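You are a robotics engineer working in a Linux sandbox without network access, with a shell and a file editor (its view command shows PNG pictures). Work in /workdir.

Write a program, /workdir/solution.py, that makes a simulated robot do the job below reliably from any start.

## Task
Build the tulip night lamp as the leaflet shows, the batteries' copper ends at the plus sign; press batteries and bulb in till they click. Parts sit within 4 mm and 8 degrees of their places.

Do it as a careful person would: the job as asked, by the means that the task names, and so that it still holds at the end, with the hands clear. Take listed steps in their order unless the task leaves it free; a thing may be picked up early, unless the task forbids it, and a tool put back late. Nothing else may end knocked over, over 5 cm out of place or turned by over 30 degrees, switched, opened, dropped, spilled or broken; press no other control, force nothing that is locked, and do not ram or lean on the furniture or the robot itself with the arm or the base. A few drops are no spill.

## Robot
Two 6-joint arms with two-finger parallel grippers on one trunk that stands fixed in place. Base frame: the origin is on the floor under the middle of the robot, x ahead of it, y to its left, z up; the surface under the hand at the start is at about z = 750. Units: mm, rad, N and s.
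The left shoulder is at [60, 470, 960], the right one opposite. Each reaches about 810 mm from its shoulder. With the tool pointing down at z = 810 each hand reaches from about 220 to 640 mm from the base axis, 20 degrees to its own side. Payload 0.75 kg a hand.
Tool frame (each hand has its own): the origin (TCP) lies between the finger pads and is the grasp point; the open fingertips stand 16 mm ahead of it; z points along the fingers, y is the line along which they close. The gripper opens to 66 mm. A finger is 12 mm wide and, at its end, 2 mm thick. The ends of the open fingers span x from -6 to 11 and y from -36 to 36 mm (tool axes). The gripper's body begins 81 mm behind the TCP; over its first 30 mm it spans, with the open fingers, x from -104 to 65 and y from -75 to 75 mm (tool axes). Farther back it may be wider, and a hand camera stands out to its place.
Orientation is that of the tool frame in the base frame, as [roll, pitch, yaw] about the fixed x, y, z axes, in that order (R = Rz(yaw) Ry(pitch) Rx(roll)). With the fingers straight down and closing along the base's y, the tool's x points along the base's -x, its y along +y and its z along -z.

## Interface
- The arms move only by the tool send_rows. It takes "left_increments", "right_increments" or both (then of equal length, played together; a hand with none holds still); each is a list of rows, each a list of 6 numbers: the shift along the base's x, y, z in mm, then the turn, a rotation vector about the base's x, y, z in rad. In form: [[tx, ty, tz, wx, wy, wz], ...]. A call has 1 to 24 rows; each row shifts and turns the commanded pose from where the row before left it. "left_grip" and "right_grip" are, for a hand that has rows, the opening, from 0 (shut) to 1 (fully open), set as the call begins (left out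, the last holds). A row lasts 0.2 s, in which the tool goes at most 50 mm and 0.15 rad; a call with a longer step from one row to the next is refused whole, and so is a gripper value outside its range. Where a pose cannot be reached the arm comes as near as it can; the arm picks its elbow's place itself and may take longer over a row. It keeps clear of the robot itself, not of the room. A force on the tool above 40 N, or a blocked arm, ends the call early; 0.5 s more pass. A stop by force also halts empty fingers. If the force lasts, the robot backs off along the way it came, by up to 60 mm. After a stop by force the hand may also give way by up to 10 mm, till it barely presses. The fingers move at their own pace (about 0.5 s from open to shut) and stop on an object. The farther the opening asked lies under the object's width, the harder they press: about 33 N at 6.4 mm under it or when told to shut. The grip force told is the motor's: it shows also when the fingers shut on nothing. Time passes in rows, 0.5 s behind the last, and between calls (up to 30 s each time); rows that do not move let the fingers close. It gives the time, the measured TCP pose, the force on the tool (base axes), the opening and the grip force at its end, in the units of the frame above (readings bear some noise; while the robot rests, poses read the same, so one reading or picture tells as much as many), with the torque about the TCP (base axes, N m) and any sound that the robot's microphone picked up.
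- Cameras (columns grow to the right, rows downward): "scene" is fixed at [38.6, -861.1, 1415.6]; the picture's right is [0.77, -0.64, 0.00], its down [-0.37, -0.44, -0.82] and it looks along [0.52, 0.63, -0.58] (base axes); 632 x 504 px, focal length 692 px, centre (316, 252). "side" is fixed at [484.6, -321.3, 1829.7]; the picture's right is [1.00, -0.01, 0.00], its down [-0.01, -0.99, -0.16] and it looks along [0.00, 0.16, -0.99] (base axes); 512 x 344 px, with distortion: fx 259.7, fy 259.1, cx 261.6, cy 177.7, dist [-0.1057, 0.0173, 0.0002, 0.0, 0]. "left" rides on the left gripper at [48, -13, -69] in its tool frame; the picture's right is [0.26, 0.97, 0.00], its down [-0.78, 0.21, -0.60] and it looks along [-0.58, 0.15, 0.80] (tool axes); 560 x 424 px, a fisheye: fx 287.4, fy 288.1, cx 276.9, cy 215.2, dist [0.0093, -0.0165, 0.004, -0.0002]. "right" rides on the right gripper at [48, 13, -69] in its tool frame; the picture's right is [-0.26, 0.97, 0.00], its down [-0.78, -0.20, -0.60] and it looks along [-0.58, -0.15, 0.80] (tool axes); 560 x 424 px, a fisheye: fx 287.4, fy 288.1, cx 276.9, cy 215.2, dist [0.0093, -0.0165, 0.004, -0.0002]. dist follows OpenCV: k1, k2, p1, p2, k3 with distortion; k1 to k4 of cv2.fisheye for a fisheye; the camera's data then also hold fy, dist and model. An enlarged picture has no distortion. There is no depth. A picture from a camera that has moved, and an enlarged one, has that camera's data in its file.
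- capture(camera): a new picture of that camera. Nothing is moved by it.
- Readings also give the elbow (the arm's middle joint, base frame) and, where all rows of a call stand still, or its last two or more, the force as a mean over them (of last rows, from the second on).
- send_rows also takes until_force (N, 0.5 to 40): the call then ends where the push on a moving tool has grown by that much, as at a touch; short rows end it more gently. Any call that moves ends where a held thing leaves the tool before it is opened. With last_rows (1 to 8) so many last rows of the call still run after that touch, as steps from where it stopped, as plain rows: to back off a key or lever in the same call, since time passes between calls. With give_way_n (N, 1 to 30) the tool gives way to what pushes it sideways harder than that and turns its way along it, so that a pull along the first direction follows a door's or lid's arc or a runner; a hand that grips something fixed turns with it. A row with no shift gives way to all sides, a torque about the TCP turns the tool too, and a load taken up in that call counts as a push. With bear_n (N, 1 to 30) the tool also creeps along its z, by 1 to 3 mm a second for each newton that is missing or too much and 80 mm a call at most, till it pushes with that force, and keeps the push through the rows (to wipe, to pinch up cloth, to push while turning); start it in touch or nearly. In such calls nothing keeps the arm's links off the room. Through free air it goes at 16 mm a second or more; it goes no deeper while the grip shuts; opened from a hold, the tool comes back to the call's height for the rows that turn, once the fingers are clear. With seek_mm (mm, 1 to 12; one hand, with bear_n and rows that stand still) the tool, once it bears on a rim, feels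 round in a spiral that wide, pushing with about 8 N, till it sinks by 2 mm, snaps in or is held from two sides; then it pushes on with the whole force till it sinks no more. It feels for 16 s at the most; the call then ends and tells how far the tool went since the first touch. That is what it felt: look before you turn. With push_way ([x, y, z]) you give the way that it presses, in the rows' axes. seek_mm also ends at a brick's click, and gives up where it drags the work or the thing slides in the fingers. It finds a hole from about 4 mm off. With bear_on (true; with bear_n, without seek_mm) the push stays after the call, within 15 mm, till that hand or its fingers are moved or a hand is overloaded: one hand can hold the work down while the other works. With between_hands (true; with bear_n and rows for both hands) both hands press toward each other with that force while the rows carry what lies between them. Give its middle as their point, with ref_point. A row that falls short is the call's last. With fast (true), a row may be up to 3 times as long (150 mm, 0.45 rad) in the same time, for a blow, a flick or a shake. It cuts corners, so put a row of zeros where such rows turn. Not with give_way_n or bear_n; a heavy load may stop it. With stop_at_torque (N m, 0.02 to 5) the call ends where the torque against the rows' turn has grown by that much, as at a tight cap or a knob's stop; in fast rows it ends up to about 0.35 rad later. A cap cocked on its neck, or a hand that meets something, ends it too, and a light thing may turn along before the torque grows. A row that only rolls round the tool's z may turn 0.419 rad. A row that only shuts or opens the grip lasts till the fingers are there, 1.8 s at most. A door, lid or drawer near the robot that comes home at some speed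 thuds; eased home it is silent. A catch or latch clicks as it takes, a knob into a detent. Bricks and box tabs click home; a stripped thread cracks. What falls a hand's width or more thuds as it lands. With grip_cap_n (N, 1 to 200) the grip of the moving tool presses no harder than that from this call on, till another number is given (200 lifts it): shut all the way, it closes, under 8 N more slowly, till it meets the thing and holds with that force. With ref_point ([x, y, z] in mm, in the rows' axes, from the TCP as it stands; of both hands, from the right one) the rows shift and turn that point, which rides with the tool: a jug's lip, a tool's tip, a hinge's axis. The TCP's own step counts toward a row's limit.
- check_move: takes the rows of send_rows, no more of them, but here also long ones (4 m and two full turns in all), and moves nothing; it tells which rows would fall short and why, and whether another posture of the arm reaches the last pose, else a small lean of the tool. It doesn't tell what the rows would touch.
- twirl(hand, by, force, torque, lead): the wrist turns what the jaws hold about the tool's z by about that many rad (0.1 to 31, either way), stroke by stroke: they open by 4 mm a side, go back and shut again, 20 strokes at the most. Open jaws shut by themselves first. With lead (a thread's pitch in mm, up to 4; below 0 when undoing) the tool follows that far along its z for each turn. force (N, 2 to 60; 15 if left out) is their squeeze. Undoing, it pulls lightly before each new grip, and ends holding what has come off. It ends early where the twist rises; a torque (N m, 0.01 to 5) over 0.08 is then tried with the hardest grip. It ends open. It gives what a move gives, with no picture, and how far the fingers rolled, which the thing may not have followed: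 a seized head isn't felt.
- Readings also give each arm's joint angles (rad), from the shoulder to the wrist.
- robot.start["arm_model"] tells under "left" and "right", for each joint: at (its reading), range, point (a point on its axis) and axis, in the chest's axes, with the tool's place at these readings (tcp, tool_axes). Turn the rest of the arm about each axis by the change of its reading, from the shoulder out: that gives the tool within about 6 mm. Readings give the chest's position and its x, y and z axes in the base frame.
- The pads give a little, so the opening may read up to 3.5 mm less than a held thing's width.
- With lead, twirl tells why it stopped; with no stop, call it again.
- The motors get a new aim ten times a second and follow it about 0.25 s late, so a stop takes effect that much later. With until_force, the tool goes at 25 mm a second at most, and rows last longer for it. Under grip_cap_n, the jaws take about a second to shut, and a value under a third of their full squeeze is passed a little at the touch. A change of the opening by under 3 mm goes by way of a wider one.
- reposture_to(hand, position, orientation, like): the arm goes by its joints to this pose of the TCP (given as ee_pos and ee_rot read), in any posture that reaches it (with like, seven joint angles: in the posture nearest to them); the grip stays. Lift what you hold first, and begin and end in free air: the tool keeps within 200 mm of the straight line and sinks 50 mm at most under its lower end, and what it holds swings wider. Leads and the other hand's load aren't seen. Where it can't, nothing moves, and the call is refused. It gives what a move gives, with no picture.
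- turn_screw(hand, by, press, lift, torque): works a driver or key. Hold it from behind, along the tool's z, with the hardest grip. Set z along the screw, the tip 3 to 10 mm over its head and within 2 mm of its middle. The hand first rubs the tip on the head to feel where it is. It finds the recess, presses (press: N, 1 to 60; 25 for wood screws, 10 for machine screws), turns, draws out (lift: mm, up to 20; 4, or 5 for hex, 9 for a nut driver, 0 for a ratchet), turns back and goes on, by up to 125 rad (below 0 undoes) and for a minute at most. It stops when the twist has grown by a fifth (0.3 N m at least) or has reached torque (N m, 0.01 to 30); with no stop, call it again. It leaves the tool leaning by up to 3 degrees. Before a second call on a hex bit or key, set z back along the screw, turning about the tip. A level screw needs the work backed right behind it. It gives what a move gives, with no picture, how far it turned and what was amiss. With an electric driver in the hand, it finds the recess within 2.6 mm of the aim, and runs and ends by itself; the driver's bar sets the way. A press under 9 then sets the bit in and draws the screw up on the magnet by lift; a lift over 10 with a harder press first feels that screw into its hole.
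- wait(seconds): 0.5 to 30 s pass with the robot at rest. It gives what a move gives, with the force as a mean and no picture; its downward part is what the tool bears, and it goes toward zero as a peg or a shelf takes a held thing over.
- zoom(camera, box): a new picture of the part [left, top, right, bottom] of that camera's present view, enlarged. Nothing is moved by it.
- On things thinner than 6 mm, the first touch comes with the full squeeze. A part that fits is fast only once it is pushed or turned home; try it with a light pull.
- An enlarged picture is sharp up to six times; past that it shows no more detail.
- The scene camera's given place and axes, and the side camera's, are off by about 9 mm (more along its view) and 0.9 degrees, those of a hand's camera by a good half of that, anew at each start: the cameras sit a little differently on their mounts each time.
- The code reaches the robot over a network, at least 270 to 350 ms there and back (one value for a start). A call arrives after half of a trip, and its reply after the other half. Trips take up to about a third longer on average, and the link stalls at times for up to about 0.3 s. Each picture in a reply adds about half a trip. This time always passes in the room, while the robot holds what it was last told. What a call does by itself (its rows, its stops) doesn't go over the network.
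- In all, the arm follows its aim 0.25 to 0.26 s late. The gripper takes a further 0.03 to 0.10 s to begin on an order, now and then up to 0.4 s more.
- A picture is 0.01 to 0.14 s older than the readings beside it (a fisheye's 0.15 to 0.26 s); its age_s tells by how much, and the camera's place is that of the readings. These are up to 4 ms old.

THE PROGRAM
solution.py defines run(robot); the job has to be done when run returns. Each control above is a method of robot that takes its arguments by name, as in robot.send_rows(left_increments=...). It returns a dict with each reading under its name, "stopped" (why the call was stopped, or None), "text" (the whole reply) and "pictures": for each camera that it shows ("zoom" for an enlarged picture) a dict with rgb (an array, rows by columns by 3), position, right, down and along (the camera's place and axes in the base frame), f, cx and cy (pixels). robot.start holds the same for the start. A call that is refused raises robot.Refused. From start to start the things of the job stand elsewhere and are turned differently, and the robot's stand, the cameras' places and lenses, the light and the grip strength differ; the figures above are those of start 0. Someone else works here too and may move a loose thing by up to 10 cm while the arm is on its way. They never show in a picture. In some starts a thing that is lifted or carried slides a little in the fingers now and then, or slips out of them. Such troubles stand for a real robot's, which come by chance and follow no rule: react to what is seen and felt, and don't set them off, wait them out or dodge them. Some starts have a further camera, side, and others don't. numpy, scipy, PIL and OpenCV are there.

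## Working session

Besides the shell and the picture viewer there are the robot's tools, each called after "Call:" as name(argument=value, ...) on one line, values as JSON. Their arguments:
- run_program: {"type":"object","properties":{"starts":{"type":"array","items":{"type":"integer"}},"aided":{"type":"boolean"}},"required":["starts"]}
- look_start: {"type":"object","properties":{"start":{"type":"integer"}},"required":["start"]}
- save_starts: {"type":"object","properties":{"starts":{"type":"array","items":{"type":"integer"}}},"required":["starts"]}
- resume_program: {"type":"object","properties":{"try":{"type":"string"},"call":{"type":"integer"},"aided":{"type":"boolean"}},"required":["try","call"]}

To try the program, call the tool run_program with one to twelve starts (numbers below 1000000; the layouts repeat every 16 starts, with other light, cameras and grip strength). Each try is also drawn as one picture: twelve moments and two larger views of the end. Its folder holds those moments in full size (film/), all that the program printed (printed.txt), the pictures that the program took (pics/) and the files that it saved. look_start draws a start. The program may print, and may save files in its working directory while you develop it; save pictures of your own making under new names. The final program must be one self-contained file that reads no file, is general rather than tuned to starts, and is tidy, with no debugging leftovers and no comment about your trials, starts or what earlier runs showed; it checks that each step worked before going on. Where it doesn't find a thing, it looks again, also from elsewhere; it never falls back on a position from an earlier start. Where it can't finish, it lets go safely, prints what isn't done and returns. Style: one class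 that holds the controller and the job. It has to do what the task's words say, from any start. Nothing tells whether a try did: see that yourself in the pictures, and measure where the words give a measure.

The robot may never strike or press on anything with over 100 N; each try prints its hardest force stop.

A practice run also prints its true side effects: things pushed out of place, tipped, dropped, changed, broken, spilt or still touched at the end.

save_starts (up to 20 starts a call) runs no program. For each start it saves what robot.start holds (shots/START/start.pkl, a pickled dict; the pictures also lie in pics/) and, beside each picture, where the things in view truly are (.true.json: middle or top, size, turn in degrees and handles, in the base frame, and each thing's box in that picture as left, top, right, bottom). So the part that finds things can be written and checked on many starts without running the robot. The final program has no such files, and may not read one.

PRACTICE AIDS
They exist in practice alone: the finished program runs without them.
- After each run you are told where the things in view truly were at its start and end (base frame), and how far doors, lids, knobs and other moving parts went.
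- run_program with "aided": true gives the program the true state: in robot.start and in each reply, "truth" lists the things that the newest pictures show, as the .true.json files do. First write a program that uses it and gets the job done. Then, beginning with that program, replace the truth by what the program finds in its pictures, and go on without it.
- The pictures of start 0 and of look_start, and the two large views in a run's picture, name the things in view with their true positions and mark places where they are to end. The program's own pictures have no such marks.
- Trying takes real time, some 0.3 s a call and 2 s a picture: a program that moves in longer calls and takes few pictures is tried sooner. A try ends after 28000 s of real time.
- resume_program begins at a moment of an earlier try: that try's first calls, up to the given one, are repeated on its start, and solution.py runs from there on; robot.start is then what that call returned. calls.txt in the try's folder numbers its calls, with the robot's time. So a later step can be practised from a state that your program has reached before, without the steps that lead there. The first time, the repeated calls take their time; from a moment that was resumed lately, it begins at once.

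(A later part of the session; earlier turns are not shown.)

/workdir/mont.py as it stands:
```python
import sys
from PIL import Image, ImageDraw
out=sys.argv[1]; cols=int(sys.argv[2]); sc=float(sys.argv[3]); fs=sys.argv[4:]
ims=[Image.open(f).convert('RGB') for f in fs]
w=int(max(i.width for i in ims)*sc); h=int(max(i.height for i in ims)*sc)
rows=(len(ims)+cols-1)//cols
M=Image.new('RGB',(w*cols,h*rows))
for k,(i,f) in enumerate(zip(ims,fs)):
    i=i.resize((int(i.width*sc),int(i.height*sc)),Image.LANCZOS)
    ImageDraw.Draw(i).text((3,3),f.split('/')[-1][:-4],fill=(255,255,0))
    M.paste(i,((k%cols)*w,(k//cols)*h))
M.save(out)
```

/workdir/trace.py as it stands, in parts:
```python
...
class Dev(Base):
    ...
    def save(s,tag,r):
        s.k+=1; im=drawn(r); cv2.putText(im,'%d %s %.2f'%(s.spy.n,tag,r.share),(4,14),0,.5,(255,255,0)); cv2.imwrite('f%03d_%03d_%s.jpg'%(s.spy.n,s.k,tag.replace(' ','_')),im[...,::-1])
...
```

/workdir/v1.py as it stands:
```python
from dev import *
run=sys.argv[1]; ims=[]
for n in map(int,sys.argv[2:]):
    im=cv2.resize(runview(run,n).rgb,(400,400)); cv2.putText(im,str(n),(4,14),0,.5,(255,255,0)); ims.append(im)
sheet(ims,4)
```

View /workdir/pics/m.png

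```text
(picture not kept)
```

```bash
cd /workdir; grep -n "=== install tulip" -A130 runs/023_start33/log.txt | cut -c5-160 | head -125
```

```text
[254 599s] === install tulip
[256 607s] fit find tulip 0.92 moved [ 3.9 -0.6 -0.4  0.5 -1.  -0. ] vs [ 3.9 -4.8  0.1]
[258 614s] fit track tulip 0.91 moved [-3.8 -0.1 -1.4 -0.4  4.   0. ] vs [ 3.7 -4.5 -1.3]
[258 614s] plan tulip [378.9 210.6 756.3] left cost 1.6 final lean 45 gap 36
[259 622s]     mv l [-21.9  33.8  -2.4  23.1 -17.5 -72.5] -> [376.8 209.8 894.1] F [ 0.5 -1.4  2.6] gap 35.8
[260 622s] fit track tulip 0.91 moved [-0.3 -0.6 -0.2 -0.  -0.  -0. ] vs [ 3.4 -5.1 -1.5]
[261 624s]     mv l [  4.2  -1.2 -14.2   0.    0.    0. ] -> [380.1 210.3 878.8] F [-2.1  0.8  2. ] gap 35.8
[262 627s]     mv l [-0.8 -3.7  9.5  1.  -0.6  0.6] -> [380.5 204.7 889.8] F [ 0.3 -2.4  2.6] gap 35.8
[263 628s]     mv l [-0.2  3.2 -7.1  0.   0.   0. ] -> [379.4 208.1 882.8] F [-0.3 -2.7  3.2] gap 35.8
[264 629s]     mv l [ 1.6  0.4 -3.   0.   0.   0. ] -> [380.9 208.6 879.4] F [ 0.4 -0.5  1.8] gap 35.8
[265 631s]     mv l [ 0.1 -0.1 -8.5  0.   0.   0. ] -> [381.8 208.3 871.3] F [ 0.2 -1.5  2.1] gap 35.8
[266 632s]     mv l [-0.8  0.1 -8.7  0.   0.   0. ] -> [381.1 209.7 861.8] F [ 0.3 -1.2  2.1] gap 35.8
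[267 634s]     mv l [-0.1 -1.3 -8.   0.   0.   0. ] -> [381.1 209.4 852.7] F [-0.3 -1.4  3. ] gap 35.8
[268 636s]     mv l [0. 0. 0. 0. 0. 0.] -> [381.2 209.4 852.4] F [-1.6  1.2  3.8] gap 14.8
[269 638s]     mv l [ 2.3 -4.  58.1 -1.5 -0.9  0.3] -> [381.8 208.2 895.2] F [-0.3  1.1 -3.6] gap 14.4
[270 638s] fit held tulip 0.85 moved [-0.4 -1.1  0.3 -0.4  0.4 -0.1] vs [ 2.7 -5.2 -1.4]
[270 638s] picked True
[271 645s]     mv l [ 122.4 -263.2    5.5  -14.2    1.2  -77.7] -> [ 483.2  -33.8 1001.2] F [-6.6  8.  -1.8] gap 14.4
[272 648s]     mv l [ 122.4 -263.2    5.5  -14.2    1.2  -77.7] -> [506.6 -59.9 918.4] F [ 2.4 -1.6  1.9] gap 14.4
[273 648s] fit track deck 0.75 moved [ 0.1  0.4 -0.   0.   0.  -0. ] vs [ 0.8 -5.2  0.5]
[273 648s] fit held tulip 0.90 moved [-1.1  1.2 -0.   0.7  0.6 -0.1] vs [ 0.1 -4.9 -1.1]
[274 652s]     mv l [ 0.2  3.3  5.1  0.9 -1.8  0.4] -> [508.3 -57.5 922.9] F [-0.2 -0.2  2.2] gap 14.4
[275 654s]     mv l [ 0.6  2.4 -6.3  0.   0.   0. ] -> [508.9 -55.6 916. ] F [ 1.2 -2.5  2.6] gap 14.4
[276 654s] fit track deck 0.74 moved [ 0.  -0.1 -0.  -0.  -0.   0. ] vs [ 0.8 -5.3  0.5]
[276 654s] fit held tulip 0.89 moved [-0.7  0.7  0.1  0.4  0.4 -0.1] vs [-0.8 -4.7 -1.5]
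[277 656s]     mv l [ 0.8 -0.1 -6.7  0.   0.   0. ] -> [508.9 -55.3 909.4] F [ 1.1 -2.5  1.6] gap 14.4
[278 657s]     mv l [ 1.  -0.5 -5.8  0.   0.   0. ] -> [509.6 -55.3 904.8] F [ 0.8 -2.8  2.3] gap 14.4
[279 659s]     mv l [ 0.2 -0.3 -4.9  0.   0.   0. ] -> [510.1 -55.4 899.8] F [ 2.1 -2.3  2.5] gap 14.4
[280 660s]     mv l [-0.1 -0.2 -4.9  0.   0.   0. ] -> [510.5 -55.9 898.6] F [ 0.6 -1.3  4.3] gap 14.4
[281 661s]     mv l [-1.1  1.  -4.6  0.   0.   0. ] -> [509.4 -54.1 890.5] F [ 0.6 -2.   1.6] gap 14.4
[282 662s]     mv l [ 0.3 -1.3 -5.   0.   0.   0. ] -> [509.2 -53.8 881.2] F [-1.9  1.2  1.4] gap 14.4
[283 664s]     mv l [ 0.2 -0.2 -0.8  0.   0.   0. ] -> [509.4 -54.  881.2] F [-1.4  1.   2.4] gap 14.4
[284 665s]     mv l [ 0.2 -0.2 -0.8  0.   0.   0. ] -> [509.5 -54.1 881.3] F [-3.7  2.5  3. ] gap 14.4
[285 666s]     mv l [ 0.2 -0.2 -0.9  0.   0.   0. ] -> [509.5 -54.1 881.3] F [-2.6  4.7  3.1] gap 14.4
[286 668s]     mv l [ 0.2 -0.2 -0.9  0.   0.   0. ] -> [510.  -54.6 881.1] F [-5.9  7.2  4.4] gap 14.4
[287 669s]     mv l [-0.2 -0.2 -0.7  0.   0.   0. ] -> [510.3 -54.9 881. ] F [-5.4  6.7  3.7] gap 14.4
[287 669s] sunk -1.36
[288 669s] fit track deck 0.84 moved [-0.2  0.8  0.2 -0.  -0.1  0. ] vs [ 0.6 -4.5  0.7]
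[288 669s] fit held tulip 0.90 moved [-1.   0.8  0.   0.5  0.6 -0.1] vs [ 0.2 -5.5 -1.4]
[288 669s] seated True 1.82 1.58 False
[289 672s]     mv l [0. 0. 0. 0. 0. 0.] -> [510.4 -54.8 878.2] F [-1.2  2.2  2.6] gap 36.3
[290 674s]     mv l [ 2.9 -2.3 79.4 -1.6 -1.6  0.1] -> [513.5 -56.5 923.5] F [-0.7  1.2 -3. ] gap 36.3
[290 674s] placed True
[291 674s] fit track deck 0.00 moved [0. 0. 0. 0. 0. 0.] vs [ 0.6 -4.5  0.7]
[291 674s] fit track tulip 0.38 moved [-0.1 -0.2 -0.7  0.4 -0.6 -0. ] vs [ 3.6 -7.3 -0.6]
[291 674s] checked None 0.0 0.0
[293 678s] fit find tulip 0.83 moved [-3.2  5.  -1.2  0.6 -2.9  0. ] vs [-1.5 -2.2 -1.1]
[296 690s] fit track tulip 0.91 moved [ 3.5 -5.1 -0.3 -3.2 -2.5 -0.2] vs [-0.2 -4.3 -1.6]
[296 690s] === install tulip
[298 696s] fit find tulip 0.91 moved [-1.9  0.5 -0.9  0.7  2.4 -0. ] vs [ 1.7 -3.9 -0.4]
[301 705s] fit track tulip 0.90 moved [-0.1  0.1 -1.2 -0.7  0.5  0. ] vs [ 2.1 -3.2 -1.6]
[301 705s] plan tulip [376.4 136.8 755.9] right cost 1.4 final lean 45 gap 36
[302 713s]     mv r [62.7 18.2  0.3 -5.3 -8.6 78.1] -> [379.1 130.3 882.9] F [1.3 1.9 1.8] gap 36.2
[303 714s]     mv r [62.7 18.2  0.3 -5.3 -8.6 78.1] -> [379.  130.2 881.9] F [1.8 1.7 1.8] gap 36.2
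[304 714s] fit track tulip 0.91 moved [ 0.2 -0.   0.2  0.  -0.1 -0. ] vs [ 2.2 -3.2 -1.5]
[305 717s]     mv r [ 3.5  2.5  6.   4.8 -1.9  0.2] -> [381.7 132.2 881.5] F [3.  3.9 1.8] gap 36.2
[306 719s]     mv r [ 0.7  0.5  6.4  0.6 -0.5 -0.4] -> [382.5 133.3 891.8] F [2.7 3.3 2.9] gap 36.2
[307 721s]     mv r [-1.5  0.2 -9.5  0.   0.   0. ] -> [380.8 134.4 885.6] F [2.1 1.7 2.6] gap 36.2
[308 722s]     mv r [-0.4 -0.7 -5.8  0.   0.   0. ] -> [379.6 134.  879.6] F [1.6 1.8 2.7] gap 36.2
[309 723s]     mv r [ 0.7 -0.3 -8.6  0.   0.   0. ] -> [378.5 133.2 871.5] F [1.8 1.3 2. ] gap 36.2
[310 725s]     mv r [ 1.9  0.5 -8.9  0.   0.   0. ] -> [377.4 132.5 856.9] F [-3.5 -5.3  1.5] gap 36.2
[311 726s]     mv r [ 0.8  0.8 -3.1  0.   0.   0. ] -> [377.8 132.8 853.3] F [-4.1 -6.6  2.8] gap 36.2
[312 729s]     mv r [0. 0. 0. 0. 0. 0.] -> [378.5 134.5 854.1] F [ 0.4 -0.3  1.8] gap 14.7
[313 731s]     mv r [ 2.5  3.9 72.9  1.8 -1.3  0.1] -> [382.  136.5 896. ] F [-0.5 -0.8 -3.4] gap 14.6
[314 731s] fit held tulip 0.88 moved [ 1.2 -0.5  1.1 -0.4 -0.8 -0.1] vs [ 0.4 -4.9 -1.4]
[314 731s] picked True
[315 738s]     mv r [  91.1 -198.1    1.5   -4.6   -3.   -57.1] -> [485.2 -60.7 988.9] F [0.5 1.2 1.4] gap 14.6
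[316 740s]     mv r [  91.1 -198.1    1.5   -4.6   -3.   -57.1] -> [485.6 -54.4 970.5] F [ 4.5  3.5 15.3] gap 14.8
[317 740s] fit track deck 0.00 moved [0. 0. 0. 0. 0. 0.] vs [ 1.6 -4.5  0.7]
[317 740s] fit held tulip 0.80 moved [-3.8 -1.4  0.7 -1.4  2.2  0.5] vs [14.2  1.9 15.8]
[318 746s]   ! right None thud F [1.6 1.4 2. ]
[318 746s]     mv r [-12.8  -5.6 -46.8  -0.7   4.7  -1.1] -> [468.4 -62.8 897.3] F [1.6 1.4 2. ] gap 14.4
[319 748s]     mv r [ 5.2  4.1 25.9  1.9 -2.4  0.3] -> [473.4 -59.2 923.2] F [-0.2  0.8  2.9] gap 14.4
[320 750s]     mv r [-1.1  0.9 -5.3  0.   0.   0. ] -> [472.6 -58.3 918.2] F [1.3 1.  2.5] gap 14.4
[321 750s] fit track deck 0.81 moved [-0.4  0.3  0.3  0.1 -0.1  0.1] vs [ 1.2 -4.2  1. ]
[321 750s] fit held tulip 0.86 moved [-6.8 -7.3  0.3 -4.9  4.5  1.1] vs [ 6.9 -3.3 -4. ]
[322 754s]     mv r [-0.6 -1.3 -1.2  4.8 -4.6 -0.9] -> [471.3 -57.6 917. ] F [1.6 1.8 1.9] gap 14.4
[323 755s]     mv r [-0.7 -1.2 -8.4  0.   0.   0. ] -> [470.5 -58.6 908.7] F [0.9 0.9 2. ] gap 14.4
[324 756s]     mv r [-0.2 -0.3 -5.6  0.   0.   0. ] -> [470.  -59.1 903.6] F [0.5 1.3 1.9] gap 14.4
[325 758s]     mv r [ 0.4  0.1 -5.8  0.   0.   0. ] -> [469.6 -58.4 897.8] F [-0.3  0.7  2.7] gap 14.4
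[326 759s]     mv r [ 0.8 -0.6 -5.7  0.   0.   0. ] -> [469.5 -57.8 891.8] F [0.7 1.4 2.5] gap 14.4
[327 760s]     mv r [ 0.9 -1.3 -5.6  0.   0.   0. ] -> [469.  -58.2 886.1] F [0.3 2.6 2.3] gap 14.4
[328 761s]     mv r [ 1.4 -1.  -5.5  0.   0.   0. ] -> [470.7 -59.5 880.5] F [0.4 0.8 2.6] gap 14.4
[328 761s] sunk -2.01
[329 761s] fit track deck 0.78 moved [-0.7 -0.2  0.1 -0.1 -0.1 -0. ] vs [ 0.5 -4.4  1.1]
[329 761s] fit held tulip 0.80 moved [-2.6  0.7  1.8 -0.8  1.5  1.2] vs [ 6.2 -2.1 -2.7]
[329 761s] seated True 1.62 1.73 False
[330 766s]     mv r [0. 0. 0. 0. 0. 0.] -> [470.3 -60.1 878.3] F [-0.9 -2.6  1.7] gap 36.2
[331 768s]     mv r [ 3.2  2.7 73.   1.8 -1.4 -0.4] -> [472.3 -59.4 926.4] F [ 0.  -0.2 -3.9] gap 36.2
[331 768s] placed True
[332 768s] fit track deck 0.70 moved [-0.3 -0.1  0.1  0.1 -0.   0.1] vs [ 0.1 -4.5  0.3]
[332 768s] fit track tulip 0.15 moved [-0.5  0.8 -0.2  0.3 -0.8  0. ] vs [-29.1 -14.5  19.4]
[332 768s] checked False 0.38 0.09
[334 775s] fit find tulip 0.09 moved [ 0.9 -2.2 -9.8  0.4  0.1 -0. ] vs [-26.9 -17.6   9.8]
[336 775s] fit detect tulip 0.58 moved [ -2.6   4.3 -10.6   0.4   0.4   0. ] vs [ 64.3 104.5  -3.1]
[337 775s] fit detect tulip 0.43 moved [  5.3 -12.9  17.2   0.3   0.7   0. ] vs [-27.6  -2.7  24.7]
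[338 775s] fit detect tulip 0.08 moved [ 9.1 -3.3  0.2 -0.2 -0.2  0. ] vs [110.4 162.4   7.7]
[339 775s] fit detect tulip 0.59 moved [ 40.7  78.9  26.6  10.5  20.2 -54.6] vs [ -4.5  27.8 -35.5]
[341 791s] fit find tulip 0.11 moved [-0.8 18.9  6.2 -0.1 -3.2 -0. ] vs [-31.5   4.   25.8]
[343 791s] fit detect tulip 0.09 moved [-5.4 -2.1 -0.4 -0.1  0.6  0. ] vs [ 49.1 111.2 -10.9]
[344 791s] fit detect tulip 0.16 moved [  5.7   3.8 -12.9   0.5   0.2  -0. ] vs [114.8 208.9 -23.4]
[345 791s] fit detect tulip 0.17 moved [ 5.  -1.2 -3.9 -0.1 -0.4  0. ] vs [ 88.7 179.5 -14.4]
[346 791s] fit detect tulip 0.79 moved [ 173.3   43.5  -34.8  -29.1   -6.5 -152.6] vs [167.3 258.6 -58.3]
[349 810s] fit find tulip 0.00 moved [-18.   12.6 -10.9   0.    0.   -0. ] vs [149.3 271.2 -69.2]
Traceback (most recent call last):
  File "solution.py", line 1790, in run
    try: plain(robot)
         ~~~~~^^^^^^^
  File "solution.py", line 1692, in run
    builder.build()
    ~~~~~~~~~~~~~^^
  File "solution.py", line 1668, in build
    self.install(self.loose('tulip'), deck, pose(p=hole + Z * 6))
    ~~~~~~~~~~~~^^^^^^^^^^^^^^^^^^^^^^^^^^^^^^^^^^^^^^^^^^^^^^^^^
  File "solution.py", line 1769, in install
    return Base.install(s,t,*a)
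           ~~~~~~~~~~~~^^^^^^^^
  File "solution.py", line 1615, in install
    self.find(thing)
    ~~~~~~~~~^^^^^^^
  File "solution.py", line 1773, in find
    return Base.find(s,t)
           ~~~~~~~~~^^^^^
  File "solution.py", line 1348, in find
    result = self.detect(self.look(view.arm), thing.kind, thing)
```

```bash
cd /workdir; python3 mont.py pics/m.png 4 1 runs/023_start33/f31[47]*held*.jpg runs/023_start33/f321*held*.jpg runs/023_start33/f329*held*.jpg >/dev/null; cp pics/m.png pics/m2.png; python3 v1.py 023_start33 317 321 329 332; python3 - <<'E'
from PIL import Image
a,b=Image.open('/workdir/pics/m2.png'),Image.open('/workdir/pics/m.png'); M=Image.new('RGB',(max(a.width,b.width),a.height+b.height)); M.paste(a,(0,0)); M.paste(b,(0,a.height)); M.save('/workdir/pics/m.png')
E
```

```text
(no output)
```

View /workdir/pics/m.png

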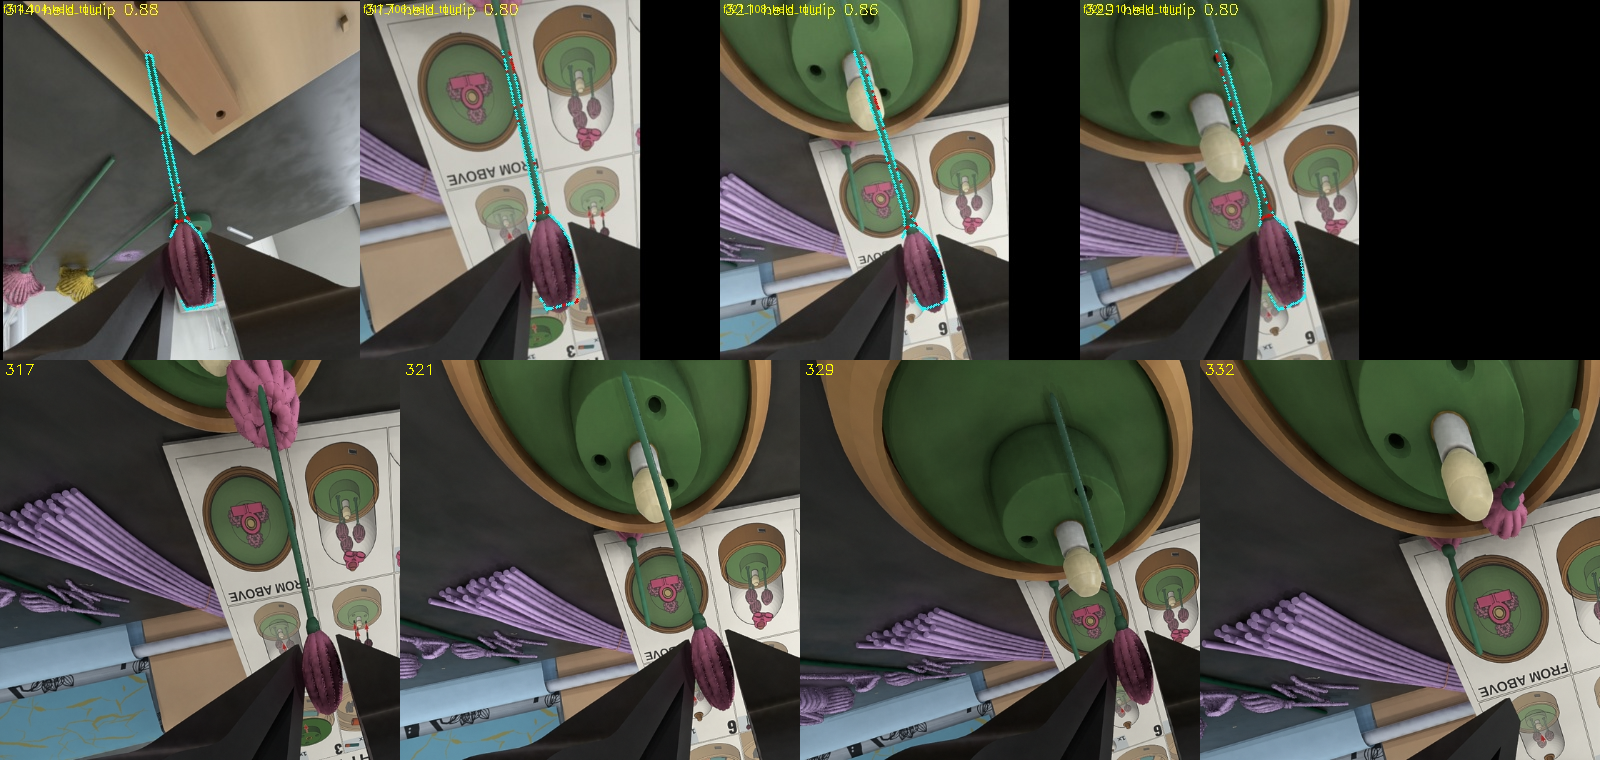

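```bash
cd /workdir; for s in 32 42; do grep -n "=== install dome" -A75 runs/023_start$s/log.txt | cut -c5-160 | grep -v "^$" | awk 'NR>12' | head -42; echo; done
```

```text
[447 1012s]     mv r [ 2.6 -1.2 59.9 -0.7 -1.6  0.1] -> [ 480.3 -575.2  960.5] F [ 0.5 -1.2 -4.9] gap 15.1
[448 1012s] fit held dome 0.92 moved [ 0.7 -0.1 -0.1 -0.1 -0.3 -0. ] vs [-4.1 -1.  -0.8]
[448 1012s] picked True
[449 1019s]     mv r [ 86.2 371.1 111.5   1.4  -0.3  24.1] -> [ 578.6 -235.2 1088.2] F [-9.1 -4.6 -6. ] gap 15.1
[450 1022s]     mv r [ 86.2 371.1 111.5   1.4  -0.3  24.1] -> [ 572.9 -205.9 1065.5] F [9.9 4.5 2. ] gap 15.1
[451 1022s] fit track lamp 0.67 moved [ 1.9 -0.1  0.5  0.   0.   0. ] vs [-3.6 -0.3  0.4]
[451 1022s] fit held dome 0.86 moved [-0.1  0.2 -0.   0.1  0.   0. ] vs [-3.7 -0.2  0.2]
[452 1024s]     mv r [-4.1  7.6 -2.2  0.   0.   0. ] -> [ 569.2 -198.5 1065.3] F [9.2 4.2 2.3] gap 15.1
[453 1026s]     mv r [ -1.4   0.6 -14.2   0.    0.    0. ] -> [ 567.6 -198.4 1049.2] F [9.3 5.6 1.3] gap 15.1
[454 1028s]     mv r [  0.6   0.6 -13.9   0.    0.    0. ] -> [ 567.5 -198.  1035.9] F [10.1  4.3  1.5] gap 15.1
[455 1029s]     mv r [  0.7   0.2 -14.    0.    0.    0. ] -> [ 567.4 -197.6 1025.1] F [8.1 4.3 0.4] gap 15.1
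[456 1031s]     mv r [ -0.1  -0.5 -15.1   0.    0.    0. ] -> [ 566.3 -197.9 1011.1] F [7.  4.  0.6] gap 15.1
[457 1032s]     mv r [  0.9  -0.4 -15.7   0.    0.    0. ] -> [ 566.1 -197.9 1000.3] F [5.1 3.9 0.3] gap 15.1
[458 1034s]     mv r [ -0.1  -1.  -10.3   0.    0.    0. ] -> [ 565.2 -198.7  990.9] F [4.5 3.3 0.4] gap 15.1
[459 1035s]     mv r [  0.4  -0.2 -11.1   0.    0.    0. ] -> [ 565.1 -198.9  984.4] F [3.4 1.4 1.3] gap 15.1
[460 1039s]     mv r [ 2.3  2.6 87.3 -0.5  1.5  0.2] -> [ 567.7 -198.5 1074.7] F [-7.  -4.  -5.3] gap 15.1
[461 1041s]     mv r [ 1.2 -8.  12.6  1.2 -1.1  0.5] -> [ 574.2 -204.8 1069.5] F [9.3 3.4 1.8] gap 15.1
[462 1041s] fit track lamp 0.60 moved [ 0.  -0.2 -0.   0.   0.   0. ] vs [-3.6 -0.5  0.4]
[462 1041s] fit held dome 0.92 moved [ 0. -0. -0. -0. -0.  0.] vs [-4.  -1.3  0.3]
[463 1043s]     mv r [-3.7  4.1 -4.2  0.   0.   0. ] -> [ 570.4 -199.8 1064.7] F [9.9 4.5 1.6] gap 15.1
[464 1045s]     mv r [ -0.5   0.3 -14.1   0.    0.    0. ] -> [ 568.3 -200.  1050.3] F [8.7 3.5 1.4] gap 15.1
[465 1047s]     mv r [  1.5   0.5 -14.1   0.    0.    0. ] -> [ 568.9 -199.6 1039.2] F [8.7 4.  1.8] gap 15.1
[466 1048s]     mv r [  0.2  -0.3 -14.8   0.    0.    0. ] -> [ 568.4 -200.1 1025.1] F [6.3 3.5 0.5] gap 15.1
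[467 1050s]     mv r [  0.6   0.4 -15.1   0.    0.    0. ] -> [ 568.8 -199.7 1014.6] F [6.1 3.2 1. ] gap 15.1
[468 1052s]     mv r [ -1.   -0.7 -11.6   0.    0.    0. ] -> [ 567.2 -200.2 1002.3] F [5.9 3.4 0.5] gap 15.1
[469 1053s]     mv r [  0.7   0.  -11.3   0.    0.    0. ] -> [ 567.4 -200.3  995.8] F [4.  2.4 1.7] gap 15.1
[470 1054s]     mv r [-0.6 -0.6 -8.   0.   0.   0. ] -> [ 566.2 -200.7  988.4] F [3.8 2.7 0.4] gap 15.1
[471 1056s]     mv r [ 0.6 -0.1 -8.6  0.   0.   0. ] -> [ 565.9 -200.6  983.1] F [3.9 2.  1.4] gap 15.1
[472 1059s]     mv r [ 2.9  1.5 88.6 -0.7  1.4 -0. ] -> [ 568.5 -200.7 1073.8] F [-8.3 -5.4 -5.9] gap 15.1
[473 1066s]     mv r [-147.1  -90.2 -135.3    0.2    0.6   20.9] -> [ 421.3 -291.3  948. ] F [0.8 0.1 1.7] gap 15.1
[474 1066s]     mv r [-147.1  -90.2 -135.3    0.2    0.6   20.9] -> [ 421.1 -291.   947.4] F [ 0.5 -0.6  2.1] gap 15.1
[475 1068s]     mv r [ 1.2  1.2 -4.6  0.   0.   0. ] -> [ 422.3 -289.1  942.5] F [-0.3  0.   1.6] gap 15.1
[476 1069s]     mv r [ 1.1  1.1 -4.6  0.   0.   0. ] -> [ 423.5 -287.9  938.6] F [0.4 0.2 1.9] gap 15.1
[477 1070s]     mv r [ 0.8 -0.1 -4.7  0.   0.   0. ] -> [ 424.  -287.5  933.8] F [1.5 0.1 1.9] gap 15.1
[478 1072s]     mv r [ 0.2 -0.5 -4.7  0.   0.   0. ] -> [ 423.8 -287.   929.4] F [ 0.5 -0.3  1.1] gap 15.1
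[479 1073s]     mv r [ 0.4 -1.  -4.7  0.   0.   0. ] -> [ 424.1 -287.5  924.1] F [0.5 0.7 0.7] gap 15.1
[480 1074s]     mv r [ 0.1 -0.7 -4.6  0.   0.   0. ] -> [ 424.5 -287.9  922.1] F [-1.4  0.   5.5] gap 15.1
[481 1075s]     mv r [-0.6 -0.5 -4.2  0.   0.   0. ] -> [ 425.3 -287.   921.8] F [-1.3  1.7  8.5] gap 15.1
[482 1077s]     mv r [ 1.   4.4  6.4  0.8 -0.6  0.3] -> [ 425.2 -286.5  921.5] F [-1.2 -1.4  2.4] gap 15.1
[483 1079s]     mv r [0. 0. 0. 0. 0. 0.] -> [ 425.1 -286.2  921.4] F [-2.3 -0.6  0.9] gap 39.2
[484 1081s]     mv r [ 2.6  0.8 60.8  0.4 -1.7  0.2] -> [ 425.8 -286.5  966.8] F [-0.7  0.6 -3.9] gap 39.2
[485 1085s]     mv r [-136.8 -149.1  105.6  -19.2   31.   -48.5] -> [ 294.5 -435.4 1082. ] F [ 0.3  0.2 -3.4] gap 39.2

[353 803s]     mv r [0. 0. 0. 0. 0. 0.] -> [ 590.8 -565.3  919.7] F [-1.7 -0.1  5.1] gap 15.0
[354 805s]     mv r [ 2.5 -0.5 65.3 -0.4 -2.   0. ] -> [ 591.1 -563.8  955.3] F [-0.5  0.  -5.7] gap 15.0
[355 805s] fit held dome 0.94 moved [-0.  -0.  -0.2 -0.  -0.   0. ] vs [0.9 4.8 0.9]
[355 805s] picked True
[356 812s]     mv r [ -9.5 334.8 113.1   2.3  -6.8  26.9] -> [ 589.2 -230.9 1092.5] F [ 1.5 -0.3  2.9] gap 15.0
[357 814s]     mv r [ -9.5 334.8 113.1   2.3  -6.8  26.9] -> [ 587.6 -228.4 1069.7] F [10.6  4.5  2.9] gap 15.0
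[358 814s] fit track lamp 0.00 moved [ 0.  0. -0.  0.  0.  0.] vs [-2.   4.3 -0.5]
[358 814s] fit held dome 0.90 moved [ 0.2 -0.  -0.  -0.  -0.1  0. ] vs [-1.2  5.5 -0.3]
[359 817s]     mv r [-4.7  4.8 -5.7  0.   0.   0. ] -> [ 583.1 -224.  1064.9] F [9.7 4.4 1.7] gap 15.0
[360 818s]     mv r [ -1.2   1.2 -14.4   0.    0.    0. ] -> [ 580.8 -223.1 1050.3] F [9.6 5.2 1.4] gap 15.0
[361 820s]     mv r [  1.    0.4 -14.3   0.    0.    0. ] -> [ 580.9 -223.3 1037.8] F [9.5 4.8 0.8] gap 15.0
[362 822s]     mv r [  0.6   0.4 -14.8   0.    0.    0. ] -> [ 581.2 -223.5 1025.7] F [7.9 4.1 1.2] gap 15.0
[363 823s]     mv r [ -0.7   0.3 -15.7   0.    0.    0. ] -> [ 580.3 -224.5 1011.2] F [6.7 3.8 0.8] gap 15.0
[364 825s]     mv r [ -0.1   1.6 -10.8   0.    0.    0. ] -> [ 579.5 -223.8 1004.1] F [ 5.2  1.8 -0.8] gap 15.0
[365 826s]     mv r [ -0.2   0.4 -12.7   0.    0.    0. ] -> [ 579.2 -223.7  996. ] F [4.1 1.7 0.7] gap 15.0
[366 829s]     mv r [ 2.5  2.6 74.7 -0.5  1.5  0.2] -> [ 578.2 -220.  1074.3] F [-8.3 -4.5 -5.8] gap 15.0
[367 832s]     mv r [  3.7 -11.2  11.4   0.8  -1.4  -1.1] -> [ 588.2 -229.3 1070.1] F [8.9 3.7 2.1] gap 15.0
[368 832s] fit track lamp 0.00 moved [ 0.  0. -0.  0.  0.  0.] vs [-2.   4.3 -0.5]
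[368 832s] fit held dome 0.86 moved [ 0.2 -0.1  0.  -0.  -0.1  0. ] vs [-0.5  4.9  0.2]
[369 834s]     mv r [-5.7  5.1 -6.1  0.   0.   0. ] -> [ 583.1 -223.1 1061.7] F [10.8  5.4  2.8] gap 15.0
[370 836s]     mv r [ -0.4  -0.1 -13.8   0.    0.    0. ] -> [ 581.3 -224.2 1048.1] F [10.4  5.5  0.8] gap 15.0
[371 837s]     mv r [  1.1   1.2 -13.9   0.    0.    0. ] -> [ 581.9 -224.2 1037.3] F [8.9 4.6 0.8] gap 15.0
[372 839s]     mv r [ -0.2   0.9 -14.7   0.    0.    0. ] -> [ 581.1 -224.2 1023.6] F [7.2 3.7 0.7] gap 15.0
[373 840s]     mv r [  0.3   1.1 -15.    0.    0.    0. ] -> [ 580.5 -223.5 1012.4] F [7.2 3.6 0.5] gap 15.0
[374 842s]     mv r [  0.   -0.2 -11.3   0.    0.    0. ] -> [ 579.7 -223.7 1003.2] F [5.9 3.3 2. ] gap 15.0
[375 844s]     mv r [  0.3  -0.3 -12.3   0.    0.    0. ] -> [ 580.1 -223.9  996.8] F [4.4 1.7 0.1] gap 15.0
[376 846s]     mv r [ 2.5  2.6 73.9 -0.5  1.5  0.2] -> [ 581.1 -220.2 1073.2] F [-8.9 -5.2 -5.8] gap 15.0
[377 851s]     mv r [-184.4  295.2 -167.9   -0.6   -1.9  -22.7] -> [430.9  24.8 987. ] F [-1.3 -4.7 -1.8] gap 15.0
[378 853s]     mv r [-184.4  295.2 -167.9   -0.6   -1.9  -22.7] -> [428.8  27.9 948.7] F [ 6.7 11.3 -0.7] gap 15.0
[379 854s]     mv r [ 1.2  1.2 -4.8  0.   0.   0. ] -> [429.5  29.3 949.2] F [ 4.1  7.6 -0.5] gap 15.0
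[380 855s]     mv r [ 1.2  1.2 -4.9  0.   0.   0. ] -> [430.3  30.7 953.7] F [-1.6 -3.3 -1.9] gap 15.0
[381 857s]     mv r [-0.9  0.4 14.7  1.1 -0.7  0. ] -> [430.8  31.7 962.1] F [ 4.5  6.8 -0.6] gap 15.0
[382 859s]     mv r [0. 0. 0. 0. 0. 0.] -> [431.4  32.  972.5] F [-1.9 -3.8 -1.2] gap 39.1
[383 860s]     mv r [ -8.1 -15.4  62.    1.3  -0.7   0. ] -> [ 424.8   21.8 1007.2] F [-0.4  1.1 -2.3] gap 39.1
[384 866s]     mv r [-136.3 -455.3   55.8    2.9   30.1   -7.5] -> [ 290.7 -425.7 1102.1] F [5.6 1.4 2.8] gap 39.1
[384 866s] end cpu 152.454461985
```

```bash
cd /workdir; grep -n "=== install dome" -A150 runs/023_start45/log.txt | cut -c5-160 | awk 'NR>12' | head -100
```

```text
[367 851s] fit held dome 0.91 moved [ 0.2  1.2  0.2  0.5 -0.  -0. ] vs [-0.7 -5.   0.2]
[367 851s] picked True
[368 858s]     mv r [-82.7 189.9 112.    1.2  -5.7  30.5] -> [ 449.8 -130.3 1082.4] F [6.8 4.3 3.1] gap 15.0
[369 859s]     mv r [-82.7 189.9 112.    1.2  -5.7  30.5] -> [ 447.6 -130.  1070.8] F [7.3 5.8 1.9] gap 15.0
[370 859s] fit track lamp 0.80 moved [ 0.9 -0.2  0.1  0.   0.  -0. ] vs [ 1.4 -3.7  0.5]
[370 859s] fit held dome 0.91 moved [ 3.   0.3 -3.1  0.1 -1.1  0. ] vs [ 1.8 -4.9  0.7]
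[371 862s]     mv r [-8.5  1.4 -2.6  0.   0.   0. ] -> [ 440.4 -127.2 1068. ] F [7.6 5.8 2.2] gap 15.0
[372 864s]     mv r [ -2.3  -0.5 -14.2   0.    0.    0. ] -> [ 437.  -128.4 1054.3] F [7.  7.1 0.5] gap 15.0
[373 865s]     mv r [  0.9   0.6 -14.3   0.    0.    0. ] -> [ 437.5 -128.  1042.6] F [6.2 5.5 0.5] gap 15.0
[374 867s]     mv r [ -0.2  -0.4 -14.9   0.    0.    0. ] -> [ 436.5 -129.1 1025.5] F [7.3 6.5 0. ] gap 15.0
[375 868s]     mv r [  0.7   1.1 -14.3   0.    0.    0. ] -> [ 435.8 -127.8 1014.5] F [ 6.3  3.3 -0.3] gap 15.0
[376 870s]     mv r [  0.4  -1.3 -15.9   0.    0.    0. ] -> [ 434.6 -128.9 1001.3] F [4.2 3.7 0.2] gap 15.0
[377 872s]     mv r [ 1.  -0.4 -9.3  0.   0.   0. ] -> [ 434.9 -129.3  995.5] F [3.  3.5 0.6] gap 15.0
[378 873s]     mv r [ -0.2  -0.6 -12.8   0.    0.    0. ] -> [ 434.6 -130.5  985.7] F [2.5 2.1 0.6] gap 15.0
[379 877s]     mv r [ 2.4  2.3 92.1 -0.9  1.1 -0.1] -> [ 437.3 -128.4 1081.8] F [-5.8 -5.2 -5.2] gap 15.0
[380 879s]     mv r [ 2.2 -3.2  5.1  0.2 -0.1 -0.2] -> [ 443.3 -128.3 1072.1] F [6.7 5.7 2.7] gap 15.0
[381 879s] fit track lamp 0.84 moved [ 0.  -0.5 -0.2  0.  -0.  -0. ] vs [ 1.4 -4.2  0.3]
[381 879s] fit held dome 0.92 moved [ 0.1 -0.1  0.  -0.  -0.1  0. ] vs [ 1.6 -5.3 -0. ]
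[382 881s]     mv r [-2.4  1.3 -4.2  0.   0.   0. ] -> [ 440.6 -127.6 1067. ] F [6.5 6.3 1.6] gap 15.0
[383 883s]     mv r [ -0.8   1.3 -14.1   0.    0.    0. ] -> [ 439.4 -126.9 1053. ] F [6.1 6.  1.4] gap 15.0
[384 884s]     mv r [  0.5   1.  -14.1   0.    0.    0. ] -> [ 439.1 -126.9 1037.7] F [5.4 5.9 0.8] gap 15.0
[385 886s]     mv r [  0.6   0.9 -13.8   0.    0.    0. ] -> [ 439.6 -126.2 1027.7] F [5.9 4.1 1.3] gap 15.0
[386 888s]     mv r [ -0.9  -0.6 -15.    0.    0.    0. ] -> [ 438.4 -127.1 1013.1] F [5.5 5.  0.9] gap 15.0
[387 890s]     mv r [  0.3   0.2 -15.3   0.    0.    0. ] -> [ 438.  -127.3 1001.6] F [ 4.   3.3 -0.4] gap 15.0
[388 891s]     mv r [-0.1 -0.3 -9.5  0.   0.   0. ] -> [ 437.5 -127.1  994.3] F [3.1 3.  1.1] gap 15.0
[389 892s]     mv r [ -0.2  -1.1 -11.8   0.    0.    0. ] -> [ 436.5 -127.7  985. ] F [2.8 2.4 1. ] gap 15.0
[390 894s]     mv r [ 0.2 -0.6 -2.5  0.   0.   0. ] -> [ 435.6 -128.5  981.6] F [4.1 4.1 0.7] gap 15.0
[391 894s] fit track lamp 0.79 moved [ 0.   0.2  0.1  0.  -0.   0. ] vs [ 1.5 -3.9  0.4]
[391 894s] fit held dome 0.94 moved [ 0.  -0.1 -0.  -0.1 -0.  -0. ] vs [ 1.3 -4.5  0.4]
[392 896s]     mv r [  1.3   0.6 -11.9   0.    0.    0. ] -> [ 436.  -127.9  975.5] F [0.6 1.4 1.6] gap 15.0
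[393 898s]     mv r [-0.5 -1.5 -5.9  0.   0.   0. ] -> [ 435.7 -130.   969.5] F [1.2 2.  1.3] gap 15.0
[394 898s] fit track lamp 0.84 moved [-0.2  0.1 -0.1  0.  -0.  -0. ] vs [ 1.2 -3.8  0.3]
[394 898s] fit held dome 0.94 moved [ 0. -0.  0.  0. -0. -0.] vs [ 1.  -4.2  0.4]
[395 900s]     mv r [-0.   0.4 -6.4  0.   0.   0. ] -> [ 435.9 -129.6  966. ] F [1.1 0.8 1.4] gap 15.0
[396 902s]     mv r [  4.6   0.9 -10.7  -2.2   2.6   0. ] -> [ 441.2 -128.7  958.7] F [0.3 0.5 5.7] gap 15.0
[397 904s]     mv r [-0.7 -0.  11.8  0.8 -0.9 -0.3] -> [ 440.5 -129.6  963.5] F [1.7 1.4 1.2] gap 15.0
[398 907s]     mv r [-0.   0.9  7.   0.8 -0.7  0.2] -> [ 441.1 -129.1  968.2] F [2.9 1.8 0.7] gap 15.0
[399 908s]     mv r [-1.9  1.2 -4.1  0.   0.   0. ] -> [ 439.8 -128.   965.3] F [1.6 0.6 1. ] gap 15.0
[400 909s]     mv r [-1.2  0.  -5.6  0.   0.   0. ] -> [ 438.2 -126.9  962. ] F [1.9 1.5 1.3] gap 15.0
[401 910s]     mv r [-0.  -1.1 -4.5  0.   0.   0. ] -> [ 437.5 -127.5  957. ] F [1.  2.3 1.9] gap 15.0
[402 912s]     mv r [ 0.4 -0.9 -4.2  0.   0.   0. ] -> [ 437.1 -127.6  954.1] F [1.8 2.2 0.2] gap 15.0
[403 913s]     mv r [ 0.7 -1.1 -5.6  0.   0.   0. ] -> [ 438.9 -128.2  951.6] F [ 1.3 -0.2  4.7] gap 15.0
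[404 914s]     mv r [-0.8 -0.8 -3.1  0.   0.   0. ] -> [ 440.  -128.5  951. ] F [ 3.1  1.  11.7] gap 15.0
[404 914s] sunk 0.57
[405 916s]     mv r [ 1.1  3.4  8.7  0.8 -0.9 -0.1] -> [ 439.9 -128.5  951.1] F [0.9 0.2 4. ] gap 15.0
[406 916s] fit track lamp 0.83 moved [-0.1  0.   0.   0.   0.  -0. ] vs [ 1.1 -4.8  0.3]
[406 916s] fit held dome 0.93 moved [-2.5 -2.4  0.1 -0.9  0.9 -0. ] vs [ 0.7 -4.5  0.2]
[406 916s] seated True 1.71 0.23 False
[407 919s]     mv r [0. 0. 0. 0. 0. 0.] -> [ 439.8 -128.5  951. ] F [ 0.9 -0.3  0.1] gap 36.2
[408 921s]     mv r [ 0.9  0.9 66.1  1.3 -1.5  0. ] -> [ 440.6 -125.5  998.8] F [ 0.7  0.3 -3. ] gap 36.2
[408 921s] placed True
[409 921s] fit track lamp 0.66 moved [ 0.4  0.1  0.1  0.   0.  -0. ] vs [ 1.5 -4.8  0.4]
[409 921s] fit track dome 0.94 moved [ 1.5 -0.8  0.6  0.1  0.1 -0. ] vs [ 1.  -4.5  0.1]
[409 921s] checked True 1.47 0.16
[409 921s] === install ring
[411 929s] fit find ring 0.90 moved [-0.9 -1.   2.9 -0.6  0.3  0.1] vs [ 1.9 -3.1  3.3]
[414 939s] fit track ring 0.85 moved [-0.1 -0.4 -0.3  0.1 -0.1  0.1] vs [ 1.8 -3.5  3. ]
[414 939s] plan ring [254.7 -20.6 751.8] right cost 0.3 final lean -0 gap 39
[415 944s]     mv r [-24.5   5.3 -26.4  -7.7 -28.9 -63.6] -> [256.4 -16.3 801.7] F [1.7 0.7 1.7] gap 39.1
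[416 944s] fit track ring 0.94 moved [ 0.7  0.4  0.2  0.   0.  -0. ] vs [ 2.5 -3.2  3.2]
[417 948s]     mv r [-0.8  1.2 -7.3  2.6  2.7 -1.5] -> [255.3 -13.9 793.4] F [0.7 1.  2. ] gap 39.1
[418 949s]     mv r [-0.8 -1.5 -8.   0.   0.   0. ] -> [254.7 -14.6 785.6] F [0.7 0.8 2.2] gap 39.1
[419 951s]     mv r [-0.4 -0.8 -8.3  0.   0.   0. ] -> [254.4 -15.  777.5] F [0.4 1.4 2. ] gap 39.1
[420 952s]     mv r [-0.  -0.4 -8.6  0.   0.   0. ] -> [254.1 -15.7 768.4] F [-0.3  0.6  2.2] gap 39.1
[421 955s]   ! right stopped in row 6 (right hand): the held thing left the tool; the commanded pose is now the None F [-3.2 -2.   3.7]
[421 955s]     mv r [0. 0. 0. 0. 0. 0.] -> [253.6 -16.  767.7] F [-3.2 -2.   3.7] gap 27.5
[422 956s]   ! right stopped in row 2 (right hand): the held thing left the tool; the commanded pose is now the None F [ 0.7 -0.1  0.3]
[422 956s]     mv r [0. 0. 0. 0. 0. 0.] -> [253.7 -16.1 767.8] F [ 0.7 -0.1  0.3] gap 25.7
[423 958s]     mv r [ 1.3  3.3 54.3  0.9 -0.4  0. ] -> [253.1 -17.9 806.5] F [ 0.3 -1.1 -3.7] gap 25.1
[424 958s] fit held ring 0.93 moved [ 0.4 -1.2  0.8 -0.2 -0.4  0.9] vs [ 2.5 -3.4  2.9]
[424 958s] picked True
[425 965s]     mv r [ 193.3 -116.7  161.1   -1.7   -1.  -109.2] -> [ 397.6  -84.5 1003. ] F [-6.7 -7.2 -3.5] gap 25.1
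[426 968s]     mv r [ 193.3 -116.7  161.1   -1.7   -1.  -109.2] -> [ 449.5 -128.8  988. ] F [2.5 0.6 2.2] gap 25.1
[427 968s] fit track dome 0.85 moved [ 0.2  0.1  0.4  0.1 -0.  -0. ] vs [ 1.1 -4.6  0.5]
[427 968s] fit held ring 0.89 moved [-0.   0.   0.   0.1  0.   0.1] vs [ 1. -5.  3.]
[428 972s]     mv r [-2.7 -0.8  0.5  4.5  1.5  0.5] -> [ 446.9 -128.   989.2] F [2.1 1.7 2.3] gap 25.1
[429 973s]     mv r [  0.1  -0.3 -10.8   0.    0.    0. ] -> [ 445.3 -127.5  975.7] F [3.  3.4 2.2] gap 25.1
[430 973s] fit track dome 0.81 moved [-0.1  0.3 -0.1 -0.1 -0.1  0. ] vs [ 0.8 -4.2  0.4]
[430 973s] fit held ring 0.90 moved [ 0.   0.   0.   0.2 -0.1 -0. ] vs [ 0.6 -4.3  3.1]
[431 977s]     mv r [ 3.4 -3.6  5.3 -0.4 -0.7 -0.2] -> [ 450.  -132.6  982.1] F [3.  2.8 2.7] gap 25.1
[432 978s]     mv r [-3.4  4.3 -8.6  0.   0.   0. ] -> [ 447.  -127.7  975.9] F [2.5 1.6 2.5] gap 25.1
[433 980s]     mv r [-0.7 -0.1 -5.3  0.   0.   0. ] -> [ 445.1 -128.2  965.7] F [3.8 4.  3.1] gap 25.2
[434 981s]     mv r [ 1.3  0.4 -5.4  0.   0.   0. ] -> [ 445.8 -127.2  963.5] F [3.  2.7 3.5] gap 25.1
[435 982s]     mv r [ 0.5 -0.7 -4.8  0.   0.   0. ] -> [ 445.8 -127.3  959.2] F [2.  1.7 2.2] gap 25.1
[436 983s]     mv r [ 0.5 -0.6 -5.   0.   0.   0. ] -> [ 445.9 -127.2  954.6] F [3.4 2.5 3.1] gap 25.1
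[437 985s]     mv r [ 0.5 -0.6 -5.1  0.   0.   0. ] -> [ 445.8 -127.5  950.3] F [1.9 2.2 2.5] gap 25.1
[438 986s]     mv r [ 0.5 -0.4 -6.   0.   0.   0. ] -> [ 446.5 -127.4  946.3] F [1.3 1.4 2.6] gap 25.1
[439 988s]     mv r [-0.3 -0.5 -1.9  0.   0.   0. ] -> [ 446.3 -127.6  944.5] F [ 3.6  4.5 12. ] gap 25.2
[439 988s] sunk 1.13
[440 989s]     mv r [-3.1  2.6  2.   0.3 -0.2  0.1] -> [ 446.3 -127.5  944.7] F [3.6 1.8 8.3] gap 25.2
[441 989s] fit track dome 0.88 moved [-0.   0.6  0.1  0.1  0.1 -0. ] vs [ 0.9 -3.6  0.5]
[441 989s] fit held ring 0.79 moved [ 0.5 -0.2  0.6 -1.1 -2.3  1.5] vs [ 1.  -4.5  3.2]
[441 989s] seated True 1.87 3.3 False
[442 994s]     mv r [0. 0. 0. 0. 0. 0.] -> [ 445.5 -126.   945.7] F [2.2 3.1 3. ] gap 38.7
[443 996s]     mv r [ 0.7  0.6 60.4  1.3 -1.5 -0.1] -> [ 446.4 -125.4  985.2] F [-1.2 -1.9 -3.2] gap 39.2
[443 996s] placed True
[444 996s] fit track dome 0.90 moved [-1.3 -0.3 -0.2  0.  -0.1 -0. ] vs [ 1.4 -4.   0.3]
[444 996s] fit track ring 0.91 moved [-1.2  0.3  0.2  0.1 -0.1  8.6] vs [ 0.8 -3.7  1.9]
[444 996s] checked True 0.89 8.55
[446 1001s] fit find ring 0.84 moved [ 0.  -0.1  0.2  0.   0.3  0.3] vs [ 0.9 -3.8  2.1]
```

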